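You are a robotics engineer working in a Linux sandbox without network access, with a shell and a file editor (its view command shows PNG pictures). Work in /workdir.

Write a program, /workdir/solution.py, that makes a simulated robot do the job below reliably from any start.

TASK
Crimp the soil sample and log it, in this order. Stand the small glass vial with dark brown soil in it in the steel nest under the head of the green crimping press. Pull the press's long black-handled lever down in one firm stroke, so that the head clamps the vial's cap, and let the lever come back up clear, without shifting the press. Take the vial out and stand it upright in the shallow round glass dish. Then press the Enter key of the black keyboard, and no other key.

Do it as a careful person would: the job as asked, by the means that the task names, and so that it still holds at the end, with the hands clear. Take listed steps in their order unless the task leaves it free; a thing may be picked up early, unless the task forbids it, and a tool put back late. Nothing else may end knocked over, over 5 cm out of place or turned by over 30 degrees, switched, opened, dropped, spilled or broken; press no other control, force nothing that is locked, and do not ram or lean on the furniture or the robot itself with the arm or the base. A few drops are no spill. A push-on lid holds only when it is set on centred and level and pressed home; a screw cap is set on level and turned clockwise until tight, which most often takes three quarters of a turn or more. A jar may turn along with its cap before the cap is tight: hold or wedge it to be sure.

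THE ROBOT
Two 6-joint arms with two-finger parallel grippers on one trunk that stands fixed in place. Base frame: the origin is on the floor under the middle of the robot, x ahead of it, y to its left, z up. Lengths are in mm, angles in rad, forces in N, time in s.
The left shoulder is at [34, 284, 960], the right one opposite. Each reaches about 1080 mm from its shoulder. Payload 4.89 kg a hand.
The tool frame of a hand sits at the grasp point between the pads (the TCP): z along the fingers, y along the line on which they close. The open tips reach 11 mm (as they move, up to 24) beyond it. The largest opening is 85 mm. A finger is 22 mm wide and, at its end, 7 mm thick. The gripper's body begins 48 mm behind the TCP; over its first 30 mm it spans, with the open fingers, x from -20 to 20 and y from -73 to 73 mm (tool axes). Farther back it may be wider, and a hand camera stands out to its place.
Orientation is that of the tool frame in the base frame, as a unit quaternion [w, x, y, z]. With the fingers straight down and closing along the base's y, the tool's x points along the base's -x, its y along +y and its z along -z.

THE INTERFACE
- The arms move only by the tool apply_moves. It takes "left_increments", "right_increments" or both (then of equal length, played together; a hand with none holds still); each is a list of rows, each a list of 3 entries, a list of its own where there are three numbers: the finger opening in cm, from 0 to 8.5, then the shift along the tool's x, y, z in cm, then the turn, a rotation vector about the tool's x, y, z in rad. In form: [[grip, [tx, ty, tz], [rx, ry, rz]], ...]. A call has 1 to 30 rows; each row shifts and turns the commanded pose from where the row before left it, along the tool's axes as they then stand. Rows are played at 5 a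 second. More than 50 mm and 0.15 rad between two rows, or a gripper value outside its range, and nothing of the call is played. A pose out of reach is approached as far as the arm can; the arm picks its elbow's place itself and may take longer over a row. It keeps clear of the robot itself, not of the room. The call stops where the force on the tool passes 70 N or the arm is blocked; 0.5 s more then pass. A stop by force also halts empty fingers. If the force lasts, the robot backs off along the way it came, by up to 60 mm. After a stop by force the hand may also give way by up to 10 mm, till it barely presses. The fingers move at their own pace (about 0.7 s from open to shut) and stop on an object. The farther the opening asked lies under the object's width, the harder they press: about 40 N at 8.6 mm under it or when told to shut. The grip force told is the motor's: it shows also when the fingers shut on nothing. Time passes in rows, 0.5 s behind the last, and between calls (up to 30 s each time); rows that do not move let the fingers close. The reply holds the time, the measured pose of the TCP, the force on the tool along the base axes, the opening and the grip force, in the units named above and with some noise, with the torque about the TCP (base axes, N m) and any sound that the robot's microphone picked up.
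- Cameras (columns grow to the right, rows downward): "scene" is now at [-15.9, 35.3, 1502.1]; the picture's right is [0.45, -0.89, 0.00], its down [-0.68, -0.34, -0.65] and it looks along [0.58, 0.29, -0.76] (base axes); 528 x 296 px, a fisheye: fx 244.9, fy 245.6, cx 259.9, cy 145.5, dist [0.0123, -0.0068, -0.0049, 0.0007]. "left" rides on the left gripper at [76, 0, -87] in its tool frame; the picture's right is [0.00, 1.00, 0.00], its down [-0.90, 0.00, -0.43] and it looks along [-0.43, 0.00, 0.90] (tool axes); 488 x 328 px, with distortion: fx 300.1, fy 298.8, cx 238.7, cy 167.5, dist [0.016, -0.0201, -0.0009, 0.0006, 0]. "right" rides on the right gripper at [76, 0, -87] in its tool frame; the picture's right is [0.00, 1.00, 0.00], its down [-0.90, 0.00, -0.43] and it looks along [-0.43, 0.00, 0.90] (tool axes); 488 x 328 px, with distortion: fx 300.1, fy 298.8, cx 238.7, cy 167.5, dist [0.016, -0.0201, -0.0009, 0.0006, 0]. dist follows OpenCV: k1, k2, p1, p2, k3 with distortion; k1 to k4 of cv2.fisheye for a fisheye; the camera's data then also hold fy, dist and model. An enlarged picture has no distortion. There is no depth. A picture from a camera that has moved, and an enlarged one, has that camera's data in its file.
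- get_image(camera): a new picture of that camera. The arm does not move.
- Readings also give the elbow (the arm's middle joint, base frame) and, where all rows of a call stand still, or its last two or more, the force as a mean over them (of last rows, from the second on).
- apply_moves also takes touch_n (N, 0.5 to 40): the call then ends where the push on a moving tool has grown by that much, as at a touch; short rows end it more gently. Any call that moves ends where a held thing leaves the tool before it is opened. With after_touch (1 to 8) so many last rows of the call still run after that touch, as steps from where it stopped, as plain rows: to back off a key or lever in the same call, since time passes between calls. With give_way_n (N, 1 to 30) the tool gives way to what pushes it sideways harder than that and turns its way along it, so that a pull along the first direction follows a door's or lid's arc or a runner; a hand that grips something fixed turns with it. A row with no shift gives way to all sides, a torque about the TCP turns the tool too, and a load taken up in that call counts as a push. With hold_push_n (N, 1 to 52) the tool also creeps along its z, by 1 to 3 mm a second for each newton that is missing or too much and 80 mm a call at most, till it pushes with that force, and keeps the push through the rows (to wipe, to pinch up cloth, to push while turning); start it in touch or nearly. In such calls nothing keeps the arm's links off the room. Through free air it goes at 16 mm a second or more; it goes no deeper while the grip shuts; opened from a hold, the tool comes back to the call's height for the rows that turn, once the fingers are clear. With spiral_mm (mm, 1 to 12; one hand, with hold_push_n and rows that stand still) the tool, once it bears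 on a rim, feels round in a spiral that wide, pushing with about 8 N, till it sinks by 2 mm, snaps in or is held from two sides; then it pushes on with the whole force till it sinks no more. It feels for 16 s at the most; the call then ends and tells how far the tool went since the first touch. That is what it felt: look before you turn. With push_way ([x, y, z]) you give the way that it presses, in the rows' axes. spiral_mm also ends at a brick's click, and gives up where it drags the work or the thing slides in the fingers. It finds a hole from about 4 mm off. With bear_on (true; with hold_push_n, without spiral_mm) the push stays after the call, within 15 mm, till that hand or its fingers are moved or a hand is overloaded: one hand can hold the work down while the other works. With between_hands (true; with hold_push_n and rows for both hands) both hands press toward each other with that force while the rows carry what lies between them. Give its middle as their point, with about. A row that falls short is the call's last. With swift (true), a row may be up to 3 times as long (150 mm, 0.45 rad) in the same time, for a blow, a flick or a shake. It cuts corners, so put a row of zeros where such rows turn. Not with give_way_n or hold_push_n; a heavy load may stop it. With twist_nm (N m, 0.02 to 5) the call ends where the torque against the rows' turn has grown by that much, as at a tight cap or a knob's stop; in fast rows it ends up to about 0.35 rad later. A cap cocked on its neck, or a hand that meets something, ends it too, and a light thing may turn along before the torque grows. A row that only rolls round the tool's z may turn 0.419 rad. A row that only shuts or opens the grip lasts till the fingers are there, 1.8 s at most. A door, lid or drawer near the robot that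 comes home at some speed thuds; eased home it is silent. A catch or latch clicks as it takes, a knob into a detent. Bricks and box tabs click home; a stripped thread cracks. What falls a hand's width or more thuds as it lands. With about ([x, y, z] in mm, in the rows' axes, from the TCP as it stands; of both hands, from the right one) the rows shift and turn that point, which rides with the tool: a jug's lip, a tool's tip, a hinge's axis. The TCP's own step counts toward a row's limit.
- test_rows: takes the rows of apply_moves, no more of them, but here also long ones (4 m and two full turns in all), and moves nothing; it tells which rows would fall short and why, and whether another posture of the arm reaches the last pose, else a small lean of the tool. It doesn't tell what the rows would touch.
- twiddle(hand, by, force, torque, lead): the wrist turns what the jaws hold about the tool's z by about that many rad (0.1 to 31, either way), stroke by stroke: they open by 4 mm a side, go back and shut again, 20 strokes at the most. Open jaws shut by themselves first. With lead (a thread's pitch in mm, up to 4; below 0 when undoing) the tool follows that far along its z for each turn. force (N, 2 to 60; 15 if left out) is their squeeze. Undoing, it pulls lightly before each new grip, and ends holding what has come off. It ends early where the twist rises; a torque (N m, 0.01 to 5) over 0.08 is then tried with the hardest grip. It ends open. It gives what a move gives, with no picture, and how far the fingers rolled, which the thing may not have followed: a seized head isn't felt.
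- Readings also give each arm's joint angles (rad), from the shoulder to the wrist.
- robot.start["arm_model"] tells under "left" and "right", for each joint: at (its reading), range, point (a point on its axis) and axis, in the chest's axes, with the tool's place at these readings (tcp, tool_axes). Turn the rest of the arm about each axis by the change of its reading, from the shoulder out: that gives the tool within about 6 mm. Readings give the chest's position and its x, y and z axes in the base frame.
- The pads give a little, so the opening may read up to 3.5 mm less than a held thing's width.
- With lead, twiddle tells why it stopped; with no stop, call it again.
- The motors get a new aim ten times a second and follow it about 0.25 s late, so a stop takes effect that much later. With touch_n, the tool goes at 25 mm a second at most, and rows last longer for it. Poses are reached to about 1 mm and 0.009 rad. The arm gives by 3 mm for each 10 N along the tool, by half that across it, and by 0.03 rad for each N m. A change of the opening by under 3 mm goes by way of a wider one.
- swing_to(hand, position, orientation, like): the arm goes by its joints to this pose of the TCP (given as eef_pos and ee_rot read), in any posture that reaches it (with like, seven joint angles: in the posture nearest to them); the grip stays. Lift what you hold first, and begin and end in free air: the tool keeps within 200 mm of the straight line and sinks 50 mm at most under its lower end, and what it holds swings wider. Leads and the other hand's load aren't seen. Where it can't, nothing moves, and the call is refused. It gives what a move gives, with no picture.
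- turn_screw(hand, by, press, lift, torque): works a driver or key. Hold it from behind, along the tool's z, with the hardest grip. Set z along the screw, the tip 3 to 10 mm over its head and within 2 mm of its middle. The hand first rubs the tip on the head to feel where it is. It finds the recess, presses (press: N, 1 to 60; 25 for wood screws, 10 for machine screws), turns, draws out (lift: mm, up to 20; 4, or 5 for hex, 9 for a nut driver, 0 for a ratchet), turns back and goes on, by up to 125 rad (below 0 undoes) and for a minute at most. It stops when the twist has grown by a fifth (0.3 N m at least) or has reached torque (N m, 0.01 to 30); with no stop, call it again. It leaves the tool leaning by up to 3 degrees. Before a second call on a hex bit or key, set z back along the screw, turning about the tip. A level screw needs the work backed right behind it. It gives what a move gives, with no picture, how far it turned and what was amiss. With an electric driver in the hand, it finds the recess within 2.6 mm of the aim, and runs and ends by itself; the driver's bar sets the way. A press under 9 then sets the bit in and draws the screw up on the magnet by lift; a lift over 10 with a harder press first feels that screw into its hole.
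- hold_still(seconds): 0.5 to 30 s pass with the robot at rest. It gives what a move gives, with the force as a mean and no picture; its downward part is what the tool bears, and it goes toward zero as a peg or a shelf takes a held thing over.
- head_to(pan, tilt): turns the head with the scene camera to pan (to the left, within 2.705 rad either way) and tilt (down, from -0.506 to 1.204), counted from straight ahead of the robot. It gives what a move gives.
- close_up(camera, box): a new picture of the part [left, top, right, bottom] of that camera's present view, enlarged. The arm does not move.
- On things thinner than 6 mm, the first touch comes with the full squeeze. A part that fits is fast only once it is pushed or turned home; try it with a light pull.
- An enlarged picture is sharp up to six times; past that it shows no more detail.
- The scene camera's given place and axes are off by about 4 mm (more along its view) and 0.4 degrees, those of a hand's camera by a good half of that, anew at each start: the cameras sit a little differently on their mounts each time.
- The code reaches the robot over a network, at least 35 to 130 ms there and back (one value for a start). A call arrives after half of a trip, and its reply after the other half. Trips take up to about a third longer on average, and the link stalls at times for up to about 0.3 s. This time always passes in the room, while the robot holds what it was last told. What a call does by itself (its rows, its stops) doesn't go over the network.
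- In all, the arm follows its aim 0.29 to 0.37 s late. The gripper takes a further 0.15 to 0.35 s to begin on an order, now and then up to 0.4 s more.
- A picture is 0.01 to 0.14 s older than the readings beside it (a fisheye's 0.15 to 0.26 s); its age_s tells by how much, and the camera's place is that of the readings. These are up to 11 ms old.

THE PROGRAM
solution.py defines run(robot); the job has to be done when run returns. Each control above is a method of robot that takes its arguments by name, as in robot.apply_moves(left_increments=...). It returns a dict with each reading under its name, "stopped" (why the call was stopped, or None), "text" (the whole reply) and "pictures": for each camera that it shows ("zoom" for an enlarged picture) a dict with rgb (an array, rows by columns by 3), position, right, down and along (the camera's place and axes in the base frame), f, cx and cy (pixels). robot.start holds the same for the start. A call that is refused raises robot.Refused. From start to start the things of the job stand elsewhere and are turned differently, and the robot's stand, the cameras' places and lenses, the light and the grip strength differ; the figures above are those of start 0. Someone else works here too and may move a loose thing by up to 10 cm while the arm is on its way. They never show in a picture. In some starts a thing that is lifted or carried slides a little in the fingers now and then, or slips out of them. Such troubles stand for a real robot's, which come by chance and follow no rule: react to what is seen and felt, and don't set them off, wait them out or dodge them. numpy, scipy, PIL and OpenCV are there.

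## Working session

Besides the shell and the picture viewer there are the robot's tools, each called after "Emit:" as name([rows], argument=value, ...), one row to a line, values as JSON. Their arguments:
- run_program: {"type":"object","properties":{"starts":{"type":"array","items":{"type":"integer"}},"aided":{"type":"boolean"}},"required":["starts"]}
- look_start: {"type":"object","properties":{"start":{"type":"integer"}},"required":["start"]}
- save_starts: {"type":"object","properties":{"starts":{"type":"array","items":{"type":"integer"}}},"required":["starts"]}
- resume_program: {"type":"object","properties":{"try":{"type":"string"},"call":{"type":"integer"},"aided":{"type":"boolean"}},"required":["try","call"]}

Start 0 reads:
time: 0.0
left_eef_pos: [423.4, 213.8, 1267.9]
left_ee_rot: [0.0, 0.0, 1.0, 0.0]
left_force: [-0.8, -0.1, 0.2]
left_moment: [0.0, 0.01, -0.02]
left_finger_gap: 85.4
left_grip_force: 0.1
left_joint angles: [0.188, -0.175, 0.0, 1.403, 1.229, 1.571, 0.188]
left_elbow: [-15.2, 427.1, 1381.3]
right_eef_pos: [519.4, -210.5, 1215.0]
right_ee_rot: [0.0, 0.0, 1.0, 0.0]
right_force: [-0.2, 0.5, -0.1]
right_moment: [0.05, 0.01, -0.04]
right_finger_gap: 85.0
right_grip_force: 0.1
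right_joint angles: [0.159, 0.003, 0.0, 1.382, 1.386, 1.571, 0.159]
right_elbow: [60.1, -413.0, 1383.5]
chest position: [-0.0, -0.1, 960.0]
chest axes: [[1.0, -0.0002, 0.0], [0.0002, 1.0, 0.0], [0.0, 0.0, 1.0]]
head pan, tilt: [0.466, 0.86]
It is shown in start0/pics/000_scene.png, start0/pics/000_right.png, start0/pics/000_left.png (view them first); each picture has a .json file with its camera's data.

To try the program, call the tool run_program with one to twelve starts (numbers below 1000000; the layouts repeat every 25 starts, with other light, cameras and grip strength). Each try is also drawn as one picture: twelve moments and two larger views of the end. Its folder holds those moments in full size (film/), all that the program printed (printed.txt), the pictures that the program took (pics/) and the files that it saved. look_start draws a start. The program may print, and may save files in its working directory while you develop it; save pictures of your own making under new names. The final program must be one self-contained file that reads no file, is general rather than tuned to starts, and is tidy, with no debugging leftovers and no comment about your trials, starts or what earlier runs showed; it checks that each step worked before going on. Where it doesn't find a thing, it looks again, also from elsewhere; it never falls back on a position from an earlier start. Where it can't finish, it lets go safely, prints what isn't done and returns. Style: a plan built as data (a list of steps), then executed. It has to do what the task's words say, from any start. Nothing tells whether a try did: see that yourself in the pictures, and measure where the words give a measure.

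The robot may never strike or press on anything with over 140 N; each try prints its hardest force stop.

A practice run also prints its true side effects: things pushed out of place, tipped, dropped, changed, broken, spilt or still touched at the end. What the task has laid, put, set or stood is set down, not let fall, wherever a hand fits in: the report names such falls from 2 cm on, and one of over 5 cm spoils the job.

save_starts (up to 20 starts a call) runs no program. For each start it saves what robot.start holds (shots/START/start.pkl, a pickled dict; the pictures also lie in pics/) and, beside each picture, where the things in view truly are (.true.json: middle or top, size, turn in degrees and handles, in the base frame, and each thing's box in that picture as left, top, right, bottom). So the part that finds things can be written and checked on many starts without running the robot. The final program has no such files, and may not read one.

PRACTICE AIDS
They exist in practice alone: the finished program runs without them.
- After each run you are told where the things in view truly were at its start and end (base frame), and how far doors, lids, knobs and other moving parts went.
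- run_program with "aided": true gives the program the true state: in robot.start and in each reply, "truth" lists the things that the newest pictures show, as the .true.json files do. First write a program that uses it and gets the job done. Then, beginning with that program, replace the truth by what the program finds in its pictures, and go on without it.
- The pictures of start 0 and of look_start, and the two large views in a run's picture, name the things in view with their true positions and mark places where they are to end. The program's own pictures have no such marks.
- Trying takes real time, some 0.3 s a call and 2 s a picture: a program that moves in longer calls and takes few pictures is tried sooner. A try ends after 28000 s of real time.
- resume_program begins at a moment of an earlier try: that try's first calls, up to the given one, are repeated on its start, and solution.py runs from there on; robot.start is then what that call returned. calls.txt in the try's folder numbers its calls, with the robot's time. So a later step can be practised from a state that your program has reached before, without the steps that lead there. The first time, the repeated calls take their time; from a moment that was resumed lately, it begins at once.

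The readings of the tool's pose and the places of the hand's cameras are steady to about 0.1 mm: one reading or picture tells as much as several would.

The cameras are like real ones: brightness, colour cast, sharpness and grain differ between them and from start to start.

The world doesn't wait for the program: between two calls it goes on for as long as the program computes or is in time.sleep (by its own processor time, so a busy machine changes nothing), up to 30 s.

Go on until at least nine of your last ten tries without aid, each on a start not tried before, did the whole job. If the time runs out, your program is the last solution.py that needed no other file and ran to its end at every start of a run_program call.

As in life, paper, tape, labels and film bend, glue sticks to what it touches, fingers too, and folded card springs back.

```bash
cd /workdir; ls -laR . | head -50; cat start0/pics/*.json; nproc; python3 -c "import cv2, scipy, numpy; print(cv2.__version__, scipy.__version__, numpy.__version__)"
```

```text
.:
total 16
drwxr-xr-x  4 agent agent 4096 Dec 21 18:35 .
drwxr-xr-x 22 root  root  4096 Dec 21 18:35 ..
drwxr-xr-x  2 agent agent 4096 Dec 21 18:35 pics
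drwxr-xr-x  3 agent agent 4096 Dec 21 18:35 start0

./pics:
total 8
drwxr-xr-x 2 agent agent 4096 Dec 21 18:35 .
drwxr-xr-x 4 agent agent 4096 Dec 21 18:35 ..

./start0:
total 12
drwxr-xr-x 3 agent agent 4096 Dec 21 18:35 .
drwxr-xr-x 4 agent agent 4096 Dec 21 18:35 ..
drwxr-xr-x 2 agent agent 4096 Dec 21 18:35 pics

./start0/pics:
total 668
drwxr-xr-x 2 agent agent   4096 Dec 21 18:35 .
drwxr-xr-x 3 agent agent   4096 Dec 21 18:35 ..
-rw-r--r-- 1 agent agent    273 Jan  1  1970 000_left.json
-rw-r--r-- 1 agent agent 212835 Jan  1  1970 000_left.png
-rw-r--r-- 1 agent agent    274 Jan  1  1970 000_right.json
-rw-r--r-- 1 agent agent 203766 Jan  1  1970 000_right.png
-rw-r--r-- 1 agent agent    272 Jan  1  1970 000_scene.json
-rw-r--r-- 1 agent agent 243025 Jan  1  1970 000_scene.png
{"position": [348.2, 214.3, 1353.7], "right": [0.0004, 1.0, -0.0004], "down": [0.9021, -0.0003, 0.4314], "along": [0.4314, -0.0006, -0.9021], "f": 300.1, "cx": 238.7, "cy": 167.5, "fy": 298.8, "dist": [0.016, -0.0201, -0.0009, 0.0006, 0], "model": "radial", "age_s": 0.049}{"position": [443.7, -210.3, 1302.4], "right": [0.0006, 1.0, -0.0003], "down": [0.9024, -0.0004, 0.4309], "along": [0.4309, -0.0004, -0.9024], "f": 300.1, "cx": 238.7, "cy": 167.5, "fy": 298.8, "dist": [0.016, -0.0201, -0.0009, 0.0006, 0], "model": "radial", "age_s": 0.048}{"position": [-15.9, 35.3, 1502.1], "right": [0.4492, -0.8934, 0.0], "down": [-0.6769, -0.3404, -0.6526], "along": [0.5831, 0.2932, -0.7577], "f": 244.9, "cx": 259.9, "cy": 145.5, "fy": 245.6, "dist": [0.0123, -0.0068, -0.0049, 0.0007], "model": "fisheye", "age_s": 0.192}2
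4.12.0 1.16.1 2.3.5
```

View /workdir/start0/pics/000_scene.png

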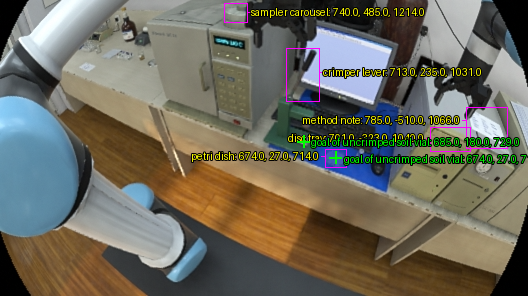

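View /workdir/start0/pics/000_right.png

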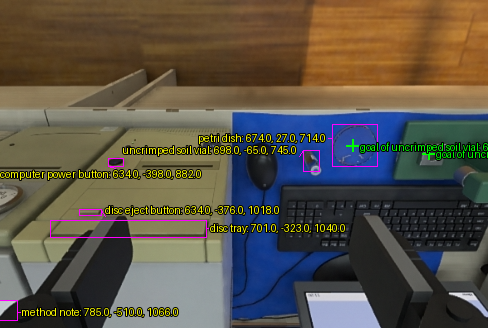

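View /workdir/start0/pics/000_left.png

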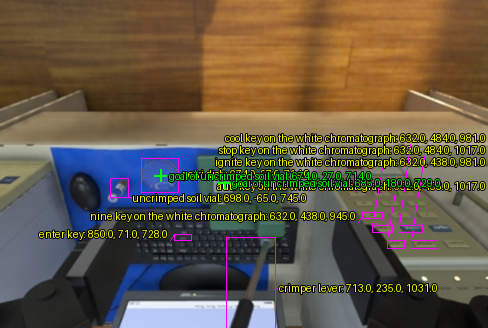

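Emit:
save_starts(starts=[0,1,2,3,4,5,6,7,8,9,10,11])

```text
shots/0: start.pkl, pics/000_scene.true.json, pics/000_right.true.json, pics/000_left.true.json
shots/1: start.pkl, pics/000_scene.true.json, pics/000_right.true.json, pics/000_left.true.json
shots/2: start.pkl, pics/000_scene.true.json, pics/000_right.true.json, pics/000_left.true.json
shots/3: start.pkl, pics/000_scene.true.json, pics/000_right.true.json, pics/000_left.true.json
shots/4: start.pkl, pics/000_scene.true.json, pics/000_right.true.json, pics/000_left.true.json
shots/5: start.pkl, pics/000_scene.true.json, pics/000_right.true.json, pics/000_left.true.json
shots/6: start.pkl, pics/000_scene.true.json, pics/000_right.true.json, pics/000_left.true.json
shots/7: start.pkl, pics/000_scene.true.json, pics/000_right.true.json, pics/000_left.true.json
shots/8: start.pkl, pics/000_scene.true.json, pics/000_right.true.json, pics/000_left.true.json
shots/9: start.pkl, pics/000_scene.true.json, pics/000_right.true.json, pics/000_left.true.json
shots/10: start.pkl, pics/000_scene.true.json, pics/000_right.true.json, pics/000_left.true.json
shots/11: start.pkl, pics/000_scene.true.json, pics/000_right.true.json, pics/000_left.true.json
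```

Emit:
look_start(start=1)

```text
time: 0.0
left_eef_pos: [348.3, 171.4, 1305.6]
left_ee_rot: [0.0, 0.0, 1.0, 0.0]
left_force: [0.3, 0.4, -0.5]
left_moment: [0.02, 0.01, 0.0]
left_finger_gap: 85.3
left_grip_force: 0.0
left_joint angles: [0.353, -0.227, 0.0, 1.339, 1.114, 1.571, 0.353]
left_elbow: [-31.4, 444.9, 1373.2]
right_eef_pos: [372.7, -108.2, 1256.7]
right_ee_rot: [0.0, 0.0, 1.0, 0.0]
right_force: [-0.5, -0.1, 0.2]
right_moment: [-0.01, 0.03, 0.0]
right_finger_gap: 85.1
right_grip_force: 0.2
right_joint angles: [0.476, -0.126, 0.0, 1.393, 1.267, 1.571, 0.476]
right_elbow: [9.8, -438.4, 1383.9]
chest position: [0.0, -0.0, 960.0]
chest axes: [[1.0, 0.0, 0.0], [0.0, 1.0, 0.0], [0.0, 0.0, 1.0]]
head pan, tilt: [0.052, 0.89]
pictures: runs/002_start1/pics/000_scene.png, runs/002_start1/pics/000_right.png, runs/002_start1/pics/000_left.png
```

```bash
cd /workdir; ls shots/0 shots/0/pics; python3 -c "
import json
for c in ['scene','right','left']:
    print(c, json.dumps(json.load(open(f'shots/0/pics/000_{c}.true.json'))))
import pickle
s=pickle.load(open('shots/0/start.pkl','rb'))
for k,v in s.items():
    if k!='pictures': print(k,v)
    else:
        for c,p in v.items(): print(c,{a:(b if a!='rgb' else b.shape) for a,b in p.items()})
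"
```

```text
shots/0:
pics
start.pkl

shots/0/pics:
000_left.json
000_left.png
000_left.true.json
000_right.json
000_right.png
000_right.true.json
000_scene.json
000_scene.png
000_scene.true.json
scene {"time_s": 0.0, "things": [{"name": "uncrimped soil vial", "centre": [698.0, -65.0, 745.0], "size": [23.0, 23.0, 75.0], "yaw": -159.0, "tilt": 0, "foot_top_z": [707.0, 782.0], "box": [354, 153, 363, 164]}, {"name": "crimper nest", "top": [685.0, 180.0, 729.0], "size": [26.0, 26.0], "yaw": 0.0}, {"name": "crimper lever", "centre": [713.0, 235.0, 1031.0], "handles": [[713.0, 216.0, 1092.0]], "moves": "turns", "axis": [1.0, 0.0, 0.0], "pivot": [713.0, 272.0, 906.0], "now": -0.0, "shut_open": [0.0, 60.0], "box": [286, 48, 319, 101]}, {"name": "petri dish", "centre": [674.0, 27.0, 714.0], "size": [88.0, 88.0, 14.0], "yaw": -74.0, "tilt": 0, "foot_top_z": [707.0, 721.0], "box": [325, 149, 346, 167]}, {"name": "enter key", "centre": [850.0, 71.0, 728.0], "handles": [[850.0, 71.0, 732.0]], "moves": "slides", "axis": [0.0, 0.0, -1.0], "now": -0.0, "shut_open": [0.0, 3.0]}, {"name": "disc tray", "centre": [701.0, -323.0, 1040.0], "moves": "slides", "axis": [-1.0, 0.0, 0.0], "now": 0.0, "shut_open": [0.0, 145.0], "box": [430, 127, 470, 151]}, {"name": "disc eject button", "centre": [634.0, -376.0, 1018.0], "handles": [[632.0, -376.0, 1018.0]], "moves": "slides", "axis": [1.0, 0.0, 0.0], "now": -0.0, "shut_open": [0.0, 2.0]}, {"name": "auto key on the white chromatograph", "centre": [632.0, 438.0, 1017.0], "handles": [[631.0, 438.0, 1017.0]], "moves": "slides", "axis": [1.0, 0.0, 0.0], "now": -0.0, "shut_open": [0.0, 2.0]}, {"name": "computer power button", "centre": [634.0, -398.0, 882.0], "handles": [[632.0, -398.0, 882.0]], "moves": "slides", "axis": [1.0, 0.0, 0.0], "now": -0.0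, "shut_open": [0.0, 2.0]}, {"name": "ignite key on the white chromatograph", "centre": [632.0, 438.0, 981.0], "handles": [[631.0, 438.0, 981.0]], "moves": "slides", "axis": [1.0, 0.0, 0.0], "now": -0.0, "shut_open": [0.0, 2.0]}, {"name": "sampler carousel", "centre": [740.0, 485.0, 1214.0], "moves": "turns", "axis": [0.0, 0.0, 1.0], "pivot": [740.0, 485.0, 1205.0], "now": 0.0, "shut_open": [0.0, 360.0], "box": [224, 3, 247, 22]}, {"name": "stop key on the white chromatograph", "centre": [632.0, 484.0, 1017.0], "handles": [[631.0, 484.0, 1017.0]], "moves": "slides", "axis": [1.0, 0.0, 0.0], "now": -0.0, "shut_open": [0.0, 2.0]}, {"name": "method note", "centre": [785.0, -510.0, 1066.0], "corners": [[852.0, -605.0, 1066.0], [852.0, -415.0, 1066.0], [717.0, -415.0, 1066.0], [717.0, -605.0, 1066.0]], "top_z": 1067.0, "box": [466, 107, 507, 148]}, {"name": "nine key on the white chromatograph", "centre": [632.0, 438.0, 945.0], "handles": [[631.0, 438.0, 945.0]], "moves": "slides", "axis": [1.0, 0.0, 0.0], "now": -0.0, "shut_open": [0.0, 2.0]}, {"name": "cool key on the white chromatograph", "centre": [632.0, 484.0, 981.0], "handles": [[631.0, 484.0, 981.0]], "moves": "slides", "axis": [1.0, 0.0, 0.0], "now": -0.0, "shut_open": [0.0, 2.0]}]}
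right {"time_s": 0.0, "things": [{"name": "uncrimped soil vial", "centre": [698.0, -65.0, 745.0], "size": [23.0, 23.0, 75.0], "yaw": -159.0, "tilt": 0, "foot_top_z": [707.0, 782.0], "box": [303, 150, 319, 170]}, {"name": "crimper nest", "top": [685.0, 180.0, 729.0], "size": [26.0, 26.0], "yaw": 0.0}, {"name": "crimper lever", "centre": [713.0, 235.0, 1031.0], "handles": [[713.0, 216.0, 1092.0]], "moves": "turns", "axis": [1.0, 0.0, 0.0], "pivot": [713.0, 272.0, 906.0], "now": -0.0, "shut_open": [0.0, 60.0]}, {"name": "petri dish", "centre": [674.0, 27.0, 714.0], "size": [88.0, 88.0, 14.0], "yaw": -74.0, "tilt": 0, "foot_top_z": [707.0, 721.0], "box": [332, 124, 377, 166]}, {"name": "enter key", "centre": [850.0, 71.0, 728.0], "handles": [[850.0, 71.0, 732.0]], "moves": "slides", "axis": [0.0, 0.0, -1.0], "now": -0.0, "shut_open": [0.0, 3.0]}, {"name": "disc tray", "centre": [701.0, -323.0, 1040.0], "moves": "slides", "axis": [-1.0, 0.0, 0.0], "now": 0.0, "shut_open": [0.0, 145.0], "box": [50, 220, 206, 237]}, {"name": "disc eject button", "centre": [634.0, -376.0, 1018.0], "handles": [[632.0, -376.0, 1018.0]], "moves": "slides", "axis": [1.0, 0.0, 0.0], "now": -0.0, "shut_open": [0.0, 2.0], "box": [79, 209, 101, 215]}, {"name": "auto key on the white chromatograph", "centre": [632.0, 438.0, 1017.0], "handles": [[631.0, 438.0, 1017.0]], "moves": "slides", "axis": [1.0, 0.0, 0.0], "now": -0.0, "shut_open": [0.0, 2.0]}, {"name": "computer power button", "centre": [634.0, -398.0, 882.0], "handles": [[632.0, -398.0, 882.0]], "moves": "slides", "axis": [1.0, 0.0, 0.0], "now": -0.0, "shut_open": [0.0, 2.0], "box": [108, 158, 123, 166]}, {"name": "ignite key on the white chromatograph", "centre": [632.0, 438.0, 981.0], "handles": [[631.0, 438.0, 981.0]], "moves": "slides", "axis":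 [1.0, 0.0, 0.0], "now": -0.0, "shut_open": [0.0, 2.0]}, {"name": "sampler carousel", "centre": [740.0, 485.0, 1214.0], "moves": "turns", "axis": [0.0, 0.0, 1.0], "pivot": [740.0, 485.0, 1205.0], "now": 0.0, "shut_open": [0.0, 360.0]}, {"name": "stop key on the white chromatograph", "centre": [632.0, 484.0, 1017.0], "handles": [[631.0, 484.0, 1017.0]], "moves": "slides", "axis": [1.0, 0.0, 0.0], "now": -0.0, "shut_open": [0.0, 2.0]}, {"name": "method note", "centre": [785.0, -510.0, 1066.0], "corners": [[852.0, -605.0, 1066.0], [852.0, -415.0, 1066.0], [717.0, -415.0, 1066.0], [717.0, -605.0, 1066.0]], "top_z": 1067.0, "box": [-12, 300, 17, 320]}, {"name": "nine key on the white chromatograph", "centre": [632.0, 438.0, 945.0], "handles": [[631.0, 438.0, 945.0]], "moves": "slides", "axis": [1.0, 0.0, 0.0], "now": -0.0, "shut_open": [0.0, 2.0]}, {"name": "cool key on the white chromatograph", "centre": [632.0, 484.0, 981.0], "handles": [[631.0, 484.0, 981.0]], "moves": "slides", "axis": [1.0, 0.0, 0.0], "now": -0.0, "shut_open": [0.0, 2.0]}]}
left {"time_s": 0.0, "things": [{"name": "uncrimped soil vial", "centre": [698.0, -65.0, 745.0], "size": [23.0, 23.0, 75.0], "yaw": -159.0, "tilt": 0, "foot_top_z": [707.0, 782.0], "box": [110, 178, 128, 198]}, {"name": "crimper nest", "top": [685.0, 180.0, 729.0], "size": [26.0, 26.0], "yaw": 0.0}, {"name": "crimper lever", "centre": [713.0, 235.0, 1031.0], "handles": [[713.0, 216.0, 1092.0]], "moves": "turns", "axis": [1.0, 0.0, 0.0], "pivot": [713.0, 272.0, 906.0], "now": -0.0, "shut_open": [0.0, 60.0], "box": [226, 237, 275, 336]}, {"name": "petri dish", "centre": [674.0, 27.0, 714.0], "size": [88.0, 88.0, 14.0], "yaw": -74.0, "tilt": 0, "foot_top_z": [707.0, 721.0], "box": [141, 158, 178, 192]}, {"name": "enter key", "centre": [850.0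, 71.0, 728.0], "handles": [[850.0, 71.0, 732.0]], "moves": "slides", "axis": [0.0, 0.0, -1.0], "now": -0.0, "shut_open": [0.0, 3.0], "box": [174, 234, 191, 240]}, {"name": "disc tray", "centre": [701.0, -323.0, 1040.0], "moves": "slides", "axis": [-1.0, 0.0, 0.0], "now": 0.0, "shut_open": [0.0, 145.0]}, {"name": "disc eject button", "centre": [634.0, -376.0, 1018.0], "handles": [[632.0, -376.0, 1018.0]], "moves": "slides", "axis": [1.0, 0.0, 0.0], "now": -0.0, "shut_open": [0.0, 2.0]}, {"name": "auto key on the white chromatograph", "centre": [632.0, 438.0, 1017.0], "handles": [[631.0, 438.0, 1017.0]], "moves": "slides", "axis": [1.0, 0.0, 0.0], "now": -0.0, "shut_open": [0.0, 2.0], "box": [387, 240, 404, 248]}, {"name": "computer power button", "centre": [634.0, -398.0, 882.0], "handles": [[632.0, -398.0, 882.0]], "moves": "slides", "axis": [1.0, 0.0, 0.0], "now": -0.0, "shut_open": [0.0, 2.0]}, {"name": "ignite key on the white chromatograph", "centre": [632.0, 438.0, 981.0], "handles": [[631.0, 438.0, 981.0]], "moves": "slides", "axis": [1.0, 0.0, 0.0], "now": -0.0, "shut_open": [0.0, 2.0], "box": [372, 225, 392, 232]}, {"name": "sampler carousel", "centre": [740.0, 485.0, 1214.0], "moves": "turns", "axis": [0.0, 0.0, 1.0], "pivot": [740.0, 485.0, 1205.0], "now": 0.0, "shut_open": [0.0, 360.0]}, {"name": "stop key on the white chromatograph", "centre": [632.0, 484.0, 1017.0], "handles": [[631.0, 484.0, 1017.0]], "moves": "slides", "axis": [1.0, 0.0, 0.0], "now": -0.0, "shut_open": [0.0, 2.0], "box": [411, 240, 437, 248]}, {"name": "method note", "centre": [785.0, -510.0, 1066.0], "corners": [[852.0, -605.0, 1066.0], [852.0, -415.0, 1066.0], [717.0, -415.0, 1066.0], [717.0, -605.0, 1066.0]], "top_z": 1067.0}, {"name": "nine key on the white chromatograph", "centre": [632.0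, 438.0, 945.0], "handles": [[631.0, 438.0, 945.0]], "moves": "slides", "axis": [1.0, 0.0, 0.0], "now": -0.0, "shut_open": [0.0, 2.0], "box": [362, 212, 382, 218]}, {"name": "cool key on the white chromatograph", "centre": [632.0, 484.0, 981.0], "handles": [[631.0, 484.0, 981.0]], "moves": "slides", "axis": [1.0, 0.0, 0.0], "now": -0.0, "shut_open": [0.0, 2.0], "box": [399, 225, 422, 232]}]}
stopped None
text time: 0.0
left_eef_pos: [423.4, 213.8, 1267.9]
left_ee_rot: [0.0, 0.0, 1.0, 0.0]
left_force: [-0.8, -0.1, 0.2]
left_moment: [0.0, 0.01, -0.02]
left_finger_gap: 85.4
left_grip_force: 0.1
left_joint angles: [0.188, -0.175, 0.0, 1.403, 1.229, 1.571, 0.188]
left_elbow: [-15.2, 427.1, 1381.3]
right_eef_pos: [519.4, -210.5, 1215.0]
right_ee_rot: [0.0, 0.0, 1.0, 0.0]
right_force: [-0.2, 0.5, -0.1]
right_moment: [0.05, 0.01, -0.04]
right_finger_gap: 85.0
right_grip_force: 0.1
right_joint angles: [0.159, 0.003, 0.0, 1.382, 1.386, 1.571, 0.159]
right_elbow: [60.1, -413.0, 1383.5]
chest position: [-0.0, -0.1, 960.0]
chest axes: [[1.0, -0.0002, 0.0], [0.0002, 1.0, 0.0], [0.0, 0.0, 1.0]]
head pan, tilt: [0.466, 0.86]
time 0.0
left_eef_pos [423.4, 213.8, 1267.9]
left_ee_rot [0.0, 0.0, 1.0, 0.0]
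left_force [-0.8, -0.1, 0.2]
left_moment [0.0, 0.01, -0.02]
left_finger_gap 85.4
left_grip_force 0.1
left_joint angles [0.188, -0.175, 0.0, 1.403, 1.229, 1.571, 0.188]
left_elbow [-15.2, 427.1, 1381.3]
right_eef_pos [519.4, -210.5, 1215.0]
right_ee_rot [0.0, 0.0, 1.0, 0.0]
right_force [-0.2, 0.5, -0.1]
right_moment [0.05, 0.01, -0.04]
right_finger_gap 85.0
right_grip_force 0.1
right_joint angles [0.159, 0.003, 0.0, 1.382, 1.386, 1.571, 0.159]
right_elbow [60.1, -413.0, 1383.5]
chest position [-0.0, -0.1, 960.0]
chest axes [[1.0, -0.0002, 0.0], [0.0002, 1.0, 0.0], [0.0, 0.0, 1.0]]
head pan, tilt [0.466, 0.86]
scene {'position': array([ -15.9,   35.3, 1502.1]), 'right': array([ 0.4492, -0.8934,  0.    ]), 'down': array([-0.6769, -0.3404, -0.6526]), 'along': array([ 0.5831,  0.2932, -0.7577]), 'f': 244.9, 'cx': 259.9, 'cy': 145.5, 'fy': 245.6, 'dist': array([ 0.0123, -0.0068, -0.0049,  0.0007]), 'model': 'fisheye', 'age_s': 0.192, 'rgb': (296, 528, 3)}
right {'position': array([ 443.7, -210.3, 1302.4]), 'right': array([ 6.e-04,  1.e+00, -3.e-04]), 'down': array([ 9.024e-01, -4.000e-04,  4.309e-01]), 'along': array([ 4.309e-01, -4.000e-04, -9.024e-01]), 'f': 300.1, 'cx': 238.7, 'cy': 167.5, 'fy': 298.8, 'dist': array([ 0.016 , -0.0201, -0.0009,  0.0006,  0.    ]), 'model': 'radial', 'age_s': 0.048, 'rgb': (328, 488, 3)}
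left {'position': array([ 348.2,  214.3, 1353.7]), 'right': array([ 4.e-04,  1.e+00, -4.e-04]), 'down': array([ 9.021e-01, -3.000e-04,  4.314e-01]), 'along': array([ 4.314e-01, -6.000e-04, -9.021e-01]), 'f': 300.1, 'cx': 238.7, 'cy': 167.5, 'fy': 298.8, 'dist': array([ 0.016 , -0.0201, -0.0009,  0.0006,  0.    ]), 'model': 'radial', 'age_s': 0.049, 'rgb': (328, 488, 3)}
arm_model {'left': {'at': [0.18902, -0.17471, 0.0, 1.40359, 1.22906, 1.57045, 0.18884], 'range': [[-2.96706, 2.96706], [-1.65806, 1.95477], [0.0, 0.0], [0.03491, 2.86234], [-1.15192, 4.76475], [-2.96706, 2.96706], [-3.05433, 3.05433]], 'point': [[60.0, 420.0, 0.0], [34.1, 284.5, 0.0], [34.1, 284.5, 0.0], [-13.8, 427.0, 418.5], [348.9, 357.6, 550.0], [325.0, 232.9, 550.0], [423.3, 214.0, 450.0]], 'axis': [[0.0, 0.0, -1.0], [0.1879, 0.9822, 0.0], [0.0, 0.0, 0.0], [0.1879, 0.9822, 0.0], [-0.1879, -0.9822, 0.0], [0.9822, -0.1879, 0.0001], [-0.0001, 0.0003, 1.0]], 'slides': [False, False, False, False, False, False, False], 'tcp': [423.3, 214.0, 307.9], 'tool_axes': [[-1.0, 0.0002, -0.0001], [0.0002, 1.0, -0.0003], [0.0001, -0.0003, -1.0]]}, 'right': {'at': [0.15935, 0.00401, 0.0, 1.38213, 1.38614, 1.5708, 0.15952], 'range': [[-2.96706, 2.96706], [-1.65806, 1.95477], [0.0, 0.0], [0.03491, 2.86234], [-1.15192, 4.76475], [-2.96706, 2.96706], [-3.05433, 3.05433]], 'point': [[60.0, -420.0, 0.0], [38.1, -283.8, 0.0], [38.1, -283.8, 0.0], [60.6, -412.8, 425.0], [441.0, -351.7, 497.0], [420.8, -226.3, 497.0], [519.6, -210.4, 397.0]], 'axis': [[0.0, 0.0, 1.0], [-0.1587, 0.9873, 0.0], [0.0, 0.0, 0.0], [-0.1587, 0.9873, 0.0], [0.1587, -0.9873, 0.0], [-0.9873, -0.1587, 0.0], [0.0, 0.0, -1.0]], 'slides': [False, False, False, False, False, False, False], 'tcp': [519.6, -210.4, 254.9], 'tool_axes': [[-1.0, 0.0002, 0.0], [0.0002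, 1.0, 0.0], [0.0, 0.0, -1.0]]}}
```

```bash
cd /workdir; mkdir -p view; cat > montage.py <<'E'
import sys, cv2, numpy as np
def montage(ims, cols, out, scale=1.0):
    h=max(i.shape[0] for i in ims); w=max(i.shape[1] for i in ims)
    rows=(len(ims)+cols-1)//cols
    M=np.zeros((rows*h,cols*w,3),np.uint8)
    for k,i in enumerate(ims):
        M[(k//cols)*h:(k//cols)*h+i.shape[0],(k%cols)*w:(k%cols)*w+i.shape[1]]=i
    if scale!=1: M=cv2.resize(M,None,fx=scale,fy=scale,interpolation=cv2.INTER_AREA if scale<1 else cv2.INTER_CUBIC)
    cv2.imwrite(out,M)
if __name__=='__main__':
    out=sys.argv[1]; cols=int(sys.argv[2]); scale=float(sys.argv[3])
    montage([cv2.imread(f) for f in sys.argv[4:]],cols,out,scale)
E
python3 montage.py view/a.png 3 1 $(for i in 0 1 2 3; do for c in scene left right; do echo shots/$i/pics/000_$c.png; done; done)
python3 montage.py view/b.png 3 1 $(for i in 4 5 6 7; do for c in scene left right; do echo shots/$i/pics/000_$c.png; done; done)
```

```text
(no output)
```

View /workdir/view/a.png

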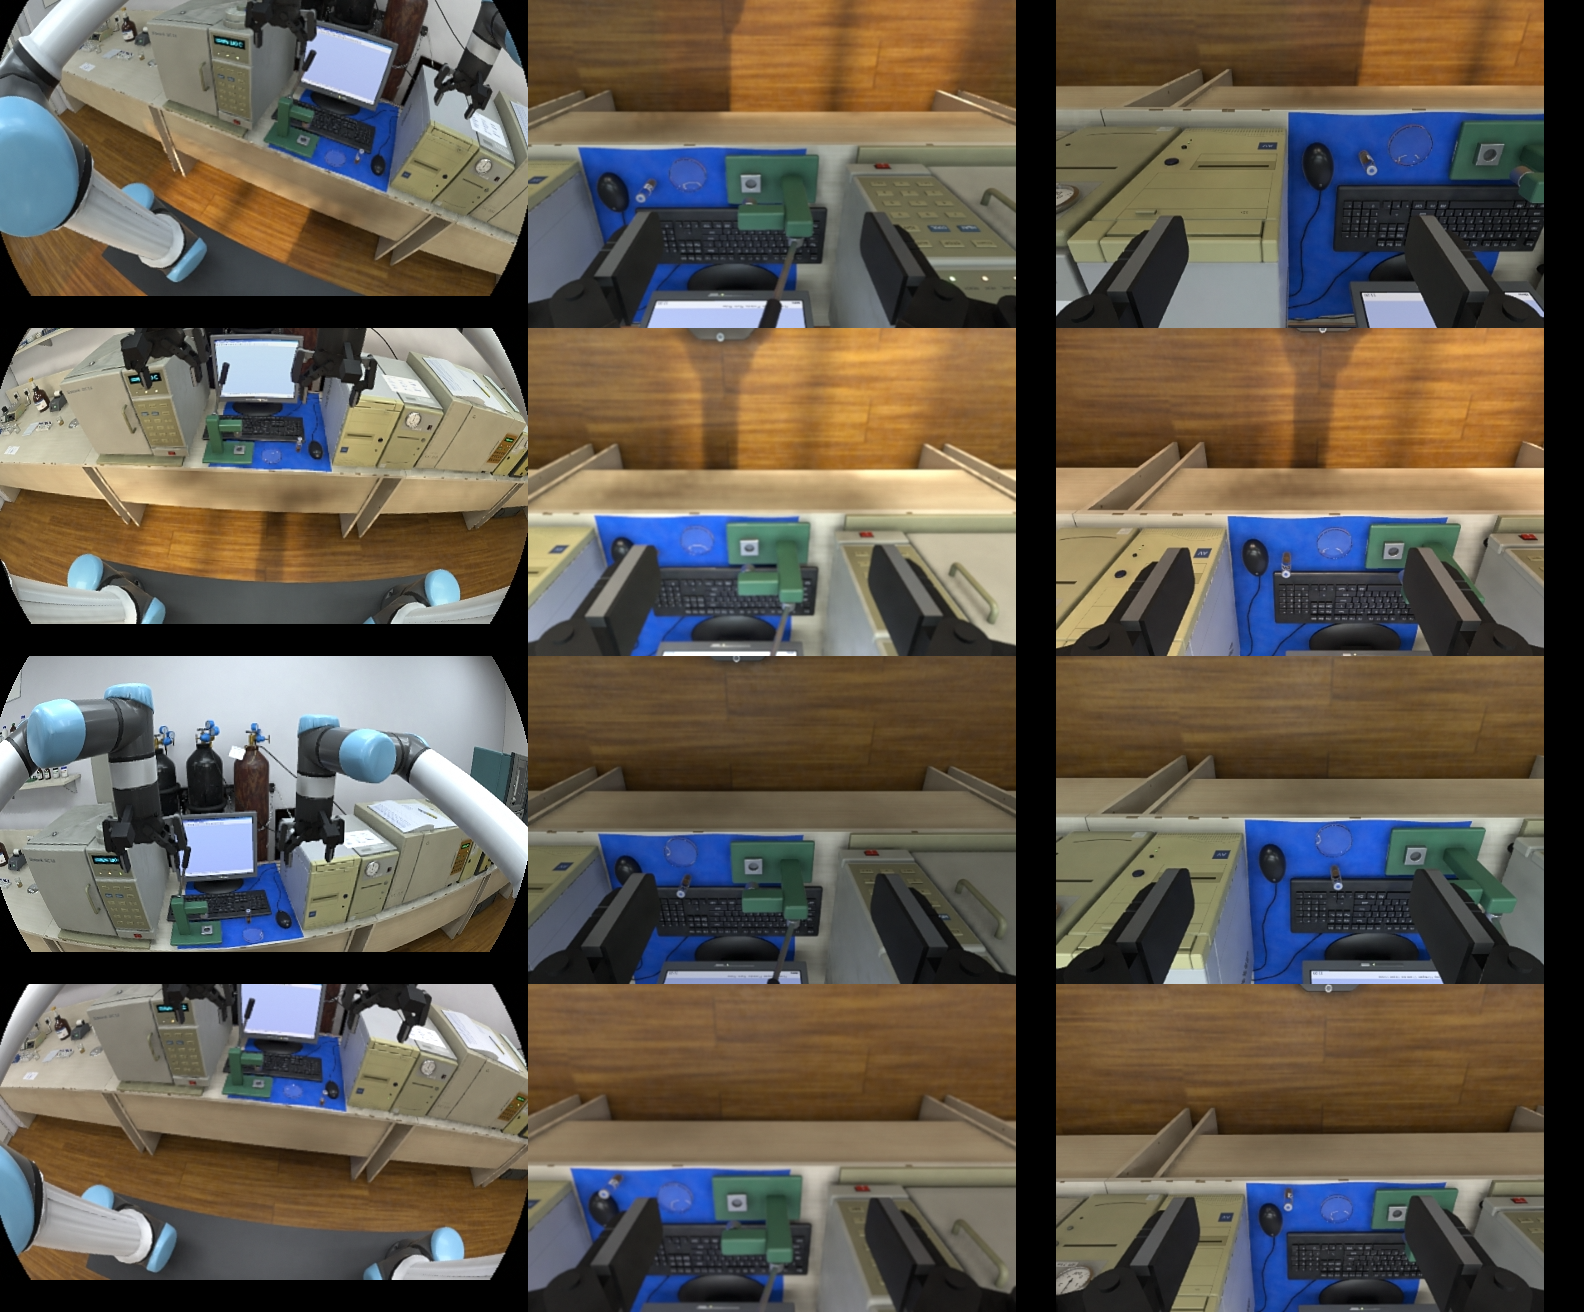

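Emit:
save_starts(starts=[12,13,14,15,16,17,18,19,20,21,22,23,24])

```text
shots/12: start.pkl, pics/000_scene.true.json, pics/000_right.true.json, pics/000_left.true.json
shots/13: start.pkl, pics/000_scene.true.json, pics/000_right.true.json, pics/000_left.true.json
shots/14: start.pkl, pics/000_scene.true.json, pics/000_right.true.json, pics/000_left.true.json
shots/15: start.pkl, pics/000_scene.true.json, pics/000_right.true.json, pics/000_left.true.json
shots/16: start.pkl, pics/000_scene.true.json, pics/000_right.true.json, pics/000_left.true.json
shots/17: start.pkl, pics/000_scene.true.json, pics/000_right.true.json, pics/000_left.true.json
shots/18: start.pkl, pics/000_scene.true.json, pics/000_right.true.json, pics/000_left.true.json
shots/19: start.pkl, pics/000_scene.true.json, pics/000_right.true.json, pics/000_left.true.json
shots/20: start.pkl, pics/000_scene.true.json, pics/000_right.true.json, pics/000_left.true.json
shots/21: start.pkl, pics/000_scene.true.json, pics/000_right.true.json, pics/000_left.true.json
shots/22: start.pkl, pics/000_scene.true.json, pics/000_right.true.json, pics/000_left.true.json
shots/23: start.pkl, pics/000_scene.true.json, pics/000_right.true.json, pics/000_left.true.json
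shots/24: start.pkl, pics/000_scene.true.json, pics/000_right.true.json, pics/000_left.true.json
```

```bash
cd /workdir; cat > tab.py <<'E'
import json, pickle, glob
for i in range(25):
    T={}
    for c in ['scene','right','left']:
        for t in json.load(open(f'shots/{i}/pics/000_{c}.true.json'))['things']: T[t['name']]=t
    s=pickle.load(open(f'shots/{i}/start.pkl','rb'))
    v=T['uncrimped soil vial']; n=T['crimper nest']; l=T['crimper lever']; d=T['petri dish']; e=T['enter key']
    print(i,'vial',v['centre'],'nest',n['top'],n['yaw'],'piv',l['pivot'],l['axis'],'dish',d['centre'],'enter',e['handles'][0],'ign',T.get('ignite key on the white chromatograph',{}).get('centre'),'pw',T.get('computer power button',{}).get('centre'))
    print('     L',s['left_eef_pos'],'R',s['right_eef_pos'],s['head pan, tilt'], s['chest position'])
E
python3 tab.py
```

```text
0 vial [698.0, -65.0, 745.0] nest [685.0, 180.0, 729.0] 0.0 piv [713.0, 272.0, 906.0] [1.0, 0.0, 0.0] dish [674.0, 27.0, 714.0] enter [850.0, 71.0, 732.0] ign [632.0, 438.0, 981.0] pw [634.0, -398.0, 882.0]
     L [423.4, 213.8, 1267.9] R [519.4, -210.5, 1215.0] [0.466, 0.86] [-0.0, -0.1, 960.0]
1 vial [769.0, -131.0, 745.0] nest [735.0, 130.0, 729.0] 0.0 piv [763.0, 222.0, 906.0] [1.0, 0.0, 0.0] dish [728.0, -11.0, 714.0] enter [900.0, 21.0, 732.0] ign None pw None
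     L [348.3, 171.4, 1305.6] R [372.7, -108.2, 1256.7] [0.052, 0.89] [0.0, -0.0, 960.0]
2 vial [790.0, -105.0, 745.0] nest [735.0, 80.0, 729.0] 0.0 piv [763.0, 172.0, 906.0] [1.0, 0.0, 0.0] dish [706.0, -112.0, 714.0] enter [900.0, -29.0, 732.0] ign None pw None
     L [370.4, 115.9, 1314.3] R [429.2, -201.4, 1264.3] [-0.168, 0.328] [-0.1, -0.0, 959.9]
3 vial [730.0, -160.0, 745.0] nest [785.0, 130.0, 729.0] 0.0 piv [813.0, 222.0, 906.0] [1.0, 0.0, 0.0] dish [787.0, -28.0, 714.0] enter [950.0, 21.0, 732.0] ign None pw None
     L [430.8, 198.5, 1257.1] R [361.7, -140.5, 1304.9] [0.14, 0.946] [-0.1, -0.1, 960.0]
4 vial [782.0, -132.0, 745.0] nest [735.0, 130.0, 729.0] 0.0 piv [763.0, 222.0, 906.0] [1.0, 0.0, 0.0] dish [724.0, -4.0, 714.0] enter [900.0, 21.0, 732.0] ign None pw None
     L [363.7, 134.7, 1269.3] R [366.7, -126.4, 1258.1] [0.105, 0.497] [-0.1, 0.0, 959.9]
5 vial [624.0, -239.0, 745.0] nest [685.0, 80.0, 729.0] 0.0 piv [713.0, 172.0, 906.0] [1.0, 0.0, 0.0] dish [683.0, -93.0, 714.0] enter [850.0, -29.0, 732.0] ign [632.0, 338.0, 981.0] pw None
     L [440.7, 175.2, 1234.1] R [425.0, -210.2, 1255.0] [-0.3, 0.981] [-0.1, -0.0, 960.0]
6 vial [789.0, 79.0, 745.0] nest [785.0, 180.0, 729.0] 0.0 piv [813.0, 272.0, 906.0] [1.0, 0.0, 0.0] dish [770.0, -42.0, 714.0] enter [950.0, 71.0, 732.0] ign None pw None
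     L [403.1, 250.2, 1300.1] R [448.4, -153.8, 1239.1] [0.01, 0.721] [0.1, 0.1, 959.9]
7 vial [729.0, -201.0, 745.0] nest [785.0, 180.0, 729.0] 0.0 piv [813.0, 272.0, 906.0] [1.0, 0.0, 0.0] dish [755.0, 17.0, 714.0] enter [950.0, 71.0, 732.0] ign [732.0, 438.0, 981.0] pw None
     L [518.6, 212.6, 1215.0] R [439.8, -177.3, 1248.1] [-0.34, 0.618] [-0.1, 0.0, 960.2]
8 vial [776.0, -95.0, 745.0] nest [735.0, 130.0, 729.0] 0.0 piv [763.0, 222.0, 906.0] [1.0, 0.0, 0.0] dish [696.0, -32.0, 714.0] enter [900.0, 21.0, 732.0] ign [682.0, 388.0, 981.0] pw None
     L [536.0, 280.1, 1211.6] R [441.9, -173.0, 1231.2] [-0.255, 1.063] [-0.0, 0.3, 960.1]
9 vial [729.0, -191.0, 745.0] nest [785.0, 180.0, 729.0] 0.0 piv [813.0, 272.0, 906.0] [1.0, 0.0, 0.0] dish [801.0, 4.0, 714.0] enter [950.0, 71.0, 732.0] ign [732.0, 438.0, 981.0] pw [734.0, -398.0, 882.0]
     L [483.7, 282.9, 1223.0] R [508.4, -235.6, 1227.2] [0.283, 0.78] [0.1, 0.1, 960.1]
10 vial [685.0, -226.0, 745.0] nest [735.0, 80.0, 729.0] 0.0 piv [763.0, 172.0, 906.0] [1.0, 0.0, 0.0] dish [719.0, -69.0, 714.0] enter [900.0, -29.0, 732.0] ign [682.0, 338.0, 981.0] pw None
     L [439.0, 179.4, 1238.3] R [428.2, -203.1, 1255.8] [-0.347, 0.571] [-0.1, -0.2, 959.9]
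11 vial [720.0, -78.0, 745.0] nest [685.0, 180.0, 729.0] 0.0 piv [713.0, 272.0, 906.0] [1.0, 0.0, 0.0] dish [644.0, -5.0, 714.0] enter [850.0, 71.0, 732.0] ign [632.0, 438.0, 981.0] pw None
     L [501.2, 251.0, 1238.3] R [372.0, -110.2, 1291.7] [-0.272, 0.81] [-0.2, 0.1, 960.0]
12 vial [713.0, -142.0, 745.0] nest [735.0, 130.0, 729.0] 0.0 piv [763.0, 222.0, 906.0] [1.0, 0.0, 0.0] dish [728.0, -40.0, 714.0] enter [900.0, 21.0, 732.0] ign None pw None
     L [517.5, 215.9, 1210.5] R [452.6, -143.1, 1212.5] [0.497, 0.71] [0.0, 0.1, 959.8]
13 vial [705.0, -135.0, 745.0] nest [685.0, 130.0, 729.0] 0.0 piv [713.0, 222.0, 906.0] [1.0, 0.0, 0.0] dish [688.0, -41.0, 714.0] enter [850.0, 21.0, 732.0] ign None pw None
     L [339.2, 188.7, 1300.8] R [356.0, -153.8, 1305.0] [0.068, 0.454] [-0.0, -0.0, 960.0]
14 vial [674.0, -118.0, 745.0] nest [735.0, 130.0, 729.0] 0.0 piv [763.0, 222.0, 906.0] [1.0, 0.0, 0.0] dish [740.0, -37.0, 714.0] enter [900.0, 21.0, 732.0] ign None pw [684.0, -448.0, 882.0]
     L [431.9, 196.1, 1231.1] R [505.6, -241.7, 1210.8] [0.056, 0.501] [-0.2, 0.0, 960.1]
15 vial [674.0, -130.0, 745.0] nest [735.0, 180.0, 729.0] 0.0 piv [763.0, 272.0, 906.0] [1.0, 0.0, 0.0] dish [711.0, 45.0, 714.0] enter [900.0, 71.0, 732.0] ign None pw None
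     L [497.6, 258.2, 1237.0] R [441.6, -173.7, 1237.7] [0.117, 0.431] [-0.1, -0.3, 959.8]
16 vial [724.0, 28.0, 745.0] nest [735.0, 130.0, 729.0] 0.0 piv [763.0, 222.0, 906.0] [1.0, 0.0, 0.0] dish [740.0, -77.0, 714.0] enter [900.0, 21.0, 732.0] ign [682.0, 388.0, 981.0] pw None
     L [405.1, 246.7, 1294.2] R [373.4, -105.4, 1312.1] [-0.283, 0.459] [0.0, 0.1, 959.8]
17 vial [668.0, -73.0, 745.0] nest [685.0, 180.0, 729.0] 0.0 piv [713.0, 272.0, 906.0] [1.0, 0.0, 0.0] dish [654.0, 33.0, 714.0] enter [850.0, 71.0, 732.0] ign [632.0, 438.0, 981.0] pw None
     L [395.1, 262.6, 1290.6] R [370.0, -117.0, 1250.1] [0.339, 0.595] [0.1, -0.1, 959.9]
18 vial [483.0, -631.0, 745.0] nest [612.0, -428.0, 729.0] -45.0 piv [697.0, -382.0, 906.0] [0.71, -0.71, 0.0] dish [500.0, -505.0, 714.0] enter [652.0, -622.0, 732.0] ign None pw None
     L [384.8, -50.1, 1189.1] R [345.8, -507.9, 1277.2] [-0.801, 0.435] [0.2, -0.0, 960.1]
19 vial [626.0, -177.0, 745.0] nest [685.0, 180.0, 729.0] 0.0 piv [713.0, 272.0, 906.0] [1.0, 0.0, 0.0] dish [660.0, 45.0, 714.0] enter [850.0, 71.0, 732.0] ign None pw None
     L [329.3, 205.1, 1317.2] R [377.5, -89.1, 1239.1] [0.281, 0.353] [-0.1, 0.0, 960.0]
20 vial [548.0, -443.0, 745.0] nest [612.0, -357.0, 729.0] -45.0 piv [697.0, -312.0, 906.0] [0.71, -0.71, 0.0] dish [454.0, -509.0, 714.0] enter [652.0, -551.0, 732.0] ign None pw None
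     L [381.4, -71.6, 1264.9] R [387.5, -405.0, 1240.5] [-0.766, 0.92] [0.1, 0.2, 960.0]
21 vial [775.0, -63.0, 745.0] nest [735.0, 180.0, 729.0] 0.0 piv [763.0, 272.0, 906.0] [1.0, 0.0, 0.0] dish [745.0, 29.0, 714.0] enter [900.0, 71.0, 732.0] ign [682.0, 438.0, 981.0] pw None
     L [400.7, 254.0, 1275.9] R [378.2, -86.8, 1255.9] [0.063, 0.337] [-0.1, -0.0, 960.0]
22 vial [632.0, -69.0, 745.0] nest [685.0, 180.0, 729.0] 0.0 piv [713.0, 272.0, 906.0] [1.0, 0.0, 0.0] dish [655.0, 47.0, 714.0] enter [850.0, 71.0, 732.0] ign None pw None
     L [354.6, 157.5, 1309.1] R [449.5, -151.0, 1242.6] [0.422, 0.974] [0.3, 0.0, 959.9]
23 vial [622.0, -21.0, 745.0] nest [685.0, 80.0, 729.0] 0.0 piv [713.0, 172.0, 906.0] [1.0, 0.0, 0.0] dish [656.0, -146.0, 714.0] enter [850.0, -29.0, 732.0] ign None pw None
     L [453.9, 137.5, 1217.5] R [365.7, -129.6, 1313.8] [0.038, 1.023] [-0.0, 0.0, 960.0]
24 vial [730.0, -241.0, 745.0] nest [785.0, 130.0, 729.0] 0.0 piv [813.0, 222.0, 906.0] [1.0, 0.0, 0.0] dish [801.0, -34.0, 714.0] enter [950.0, 21.0, 732.0] ign None pw None
     L [439.1, 179.5, 1239.0] R [447.4, -157.0, 1236.1] [0.176, 0.555] [0.0, -0.1, 960.1]
```

```bash
cd /workdir; python3 montage.py view/b.png 3 1 $(for i in 18 20 5 7; do for c in scene left right; do echo shots/$i/pics/000_$c.png; done; done); grep -h "" shots/18/pics/000_scene.json; python3 - <<'E'
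import pickle
for i in (18,20):
    s=pickle.load(open(f'/workdir/shots/{i}/start.pkl','rb')); print(s['text'])
E
```

```text
{"position": [-21.0, -67.0, 1539.2], "right": [-0.7179, -0.6962, 0.0], "down": [-0.2934, 0.3025, -0.9069], "along": [0.6314, -0.651, -0.4214], "f": 244.9, "cx": 259.9, "cy": 145.5, "fy": 245.6, "dist": [0.0123, -0.0068, -0.0049, 0.0007], "model": "fisheye", "age_s": 0.223}
time: 0.0
left_eef_pos: [384.8, -50.1, 1189.1]
left_ee_rot: [0.0, 0.0, 1.0, 0.0]
left_force: [0.6, 0.3, 0.1]
left_moment: [-0.02, -0.01, -0.04]
left_finger_gap: 85.1
left_grip_force: 0.0
left_joint angles: [0.73, 0.159, 0.0, 1.281, 1.44, 1.571, 0.73]
left_elbow: [104.6, 369.5, 1378.1]
right_eef_pos: [345.8, -507.9, 1277.2]
right_ee_rot: [0.0, 0.0, 1.0, 0.0]
right_force: [0.7, -0.7, 0.4]
right_moment: [-0.02, -0.01, 0.01]
right_finger_gap: 85.3
right_grip_force: 0.2
right_joint angles: [-0.763, -0.445, 0.0, 1.552, 1.107, 1.571, -0.764]
right_elbow: [-67.5, -288.4, 1344.2]
chest position: [0.2, -0.0, 960.1]
chest axes: [[1.0, 0.0002, 0.0], [-0.0002, 1.0, 0.0], [0.0, 0.0, 1.0]]
head pan, tilt: [-0.801, 0.435]
time: 0.0
left_eef_pos: [381.4, -71.6, 1264.9]
left_ee_rot: [0.0, 0.0, 1.0, 0.0]
left_force: [-0.3, 0.4, -0.3]
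left_moment: [-0.03, -0.03, 0.03]
left_finger_gap: 85.1
left_grip_force: 0.2
left_joint angles: [0.763, 0.246, 0.0, 0.974, 1.22, 1.571, 0.761]
left_elbow: [129.6, 343.5, 1372.7]
right_eef_pos: [387.5, -405.0, 1240.5]
right_ee_rot: [0.0, 0.0, 1.0, 0.0]
right_force: [0.4, -0.6, -0.3]
right_moment: [-0.03, 0.03, -0.02]
right_finger_gap: 85.3
right_grip_force: 0.1
right_joint angles: [-0.377, -0.412, 0.0, 1.635, 1.225, 1.571, -0.377]
right_elbow: [-95.4, -351.6, 1348.0]
chest position: [0.1, 0.2, 960.0]
chest axes: [[1.0, 0.0002, 0.0], [-0.0002, 1.0, 0.0], [0.0, 0.0, 1.0]]
head pan, tilt: [-0.766, 0.92]
```

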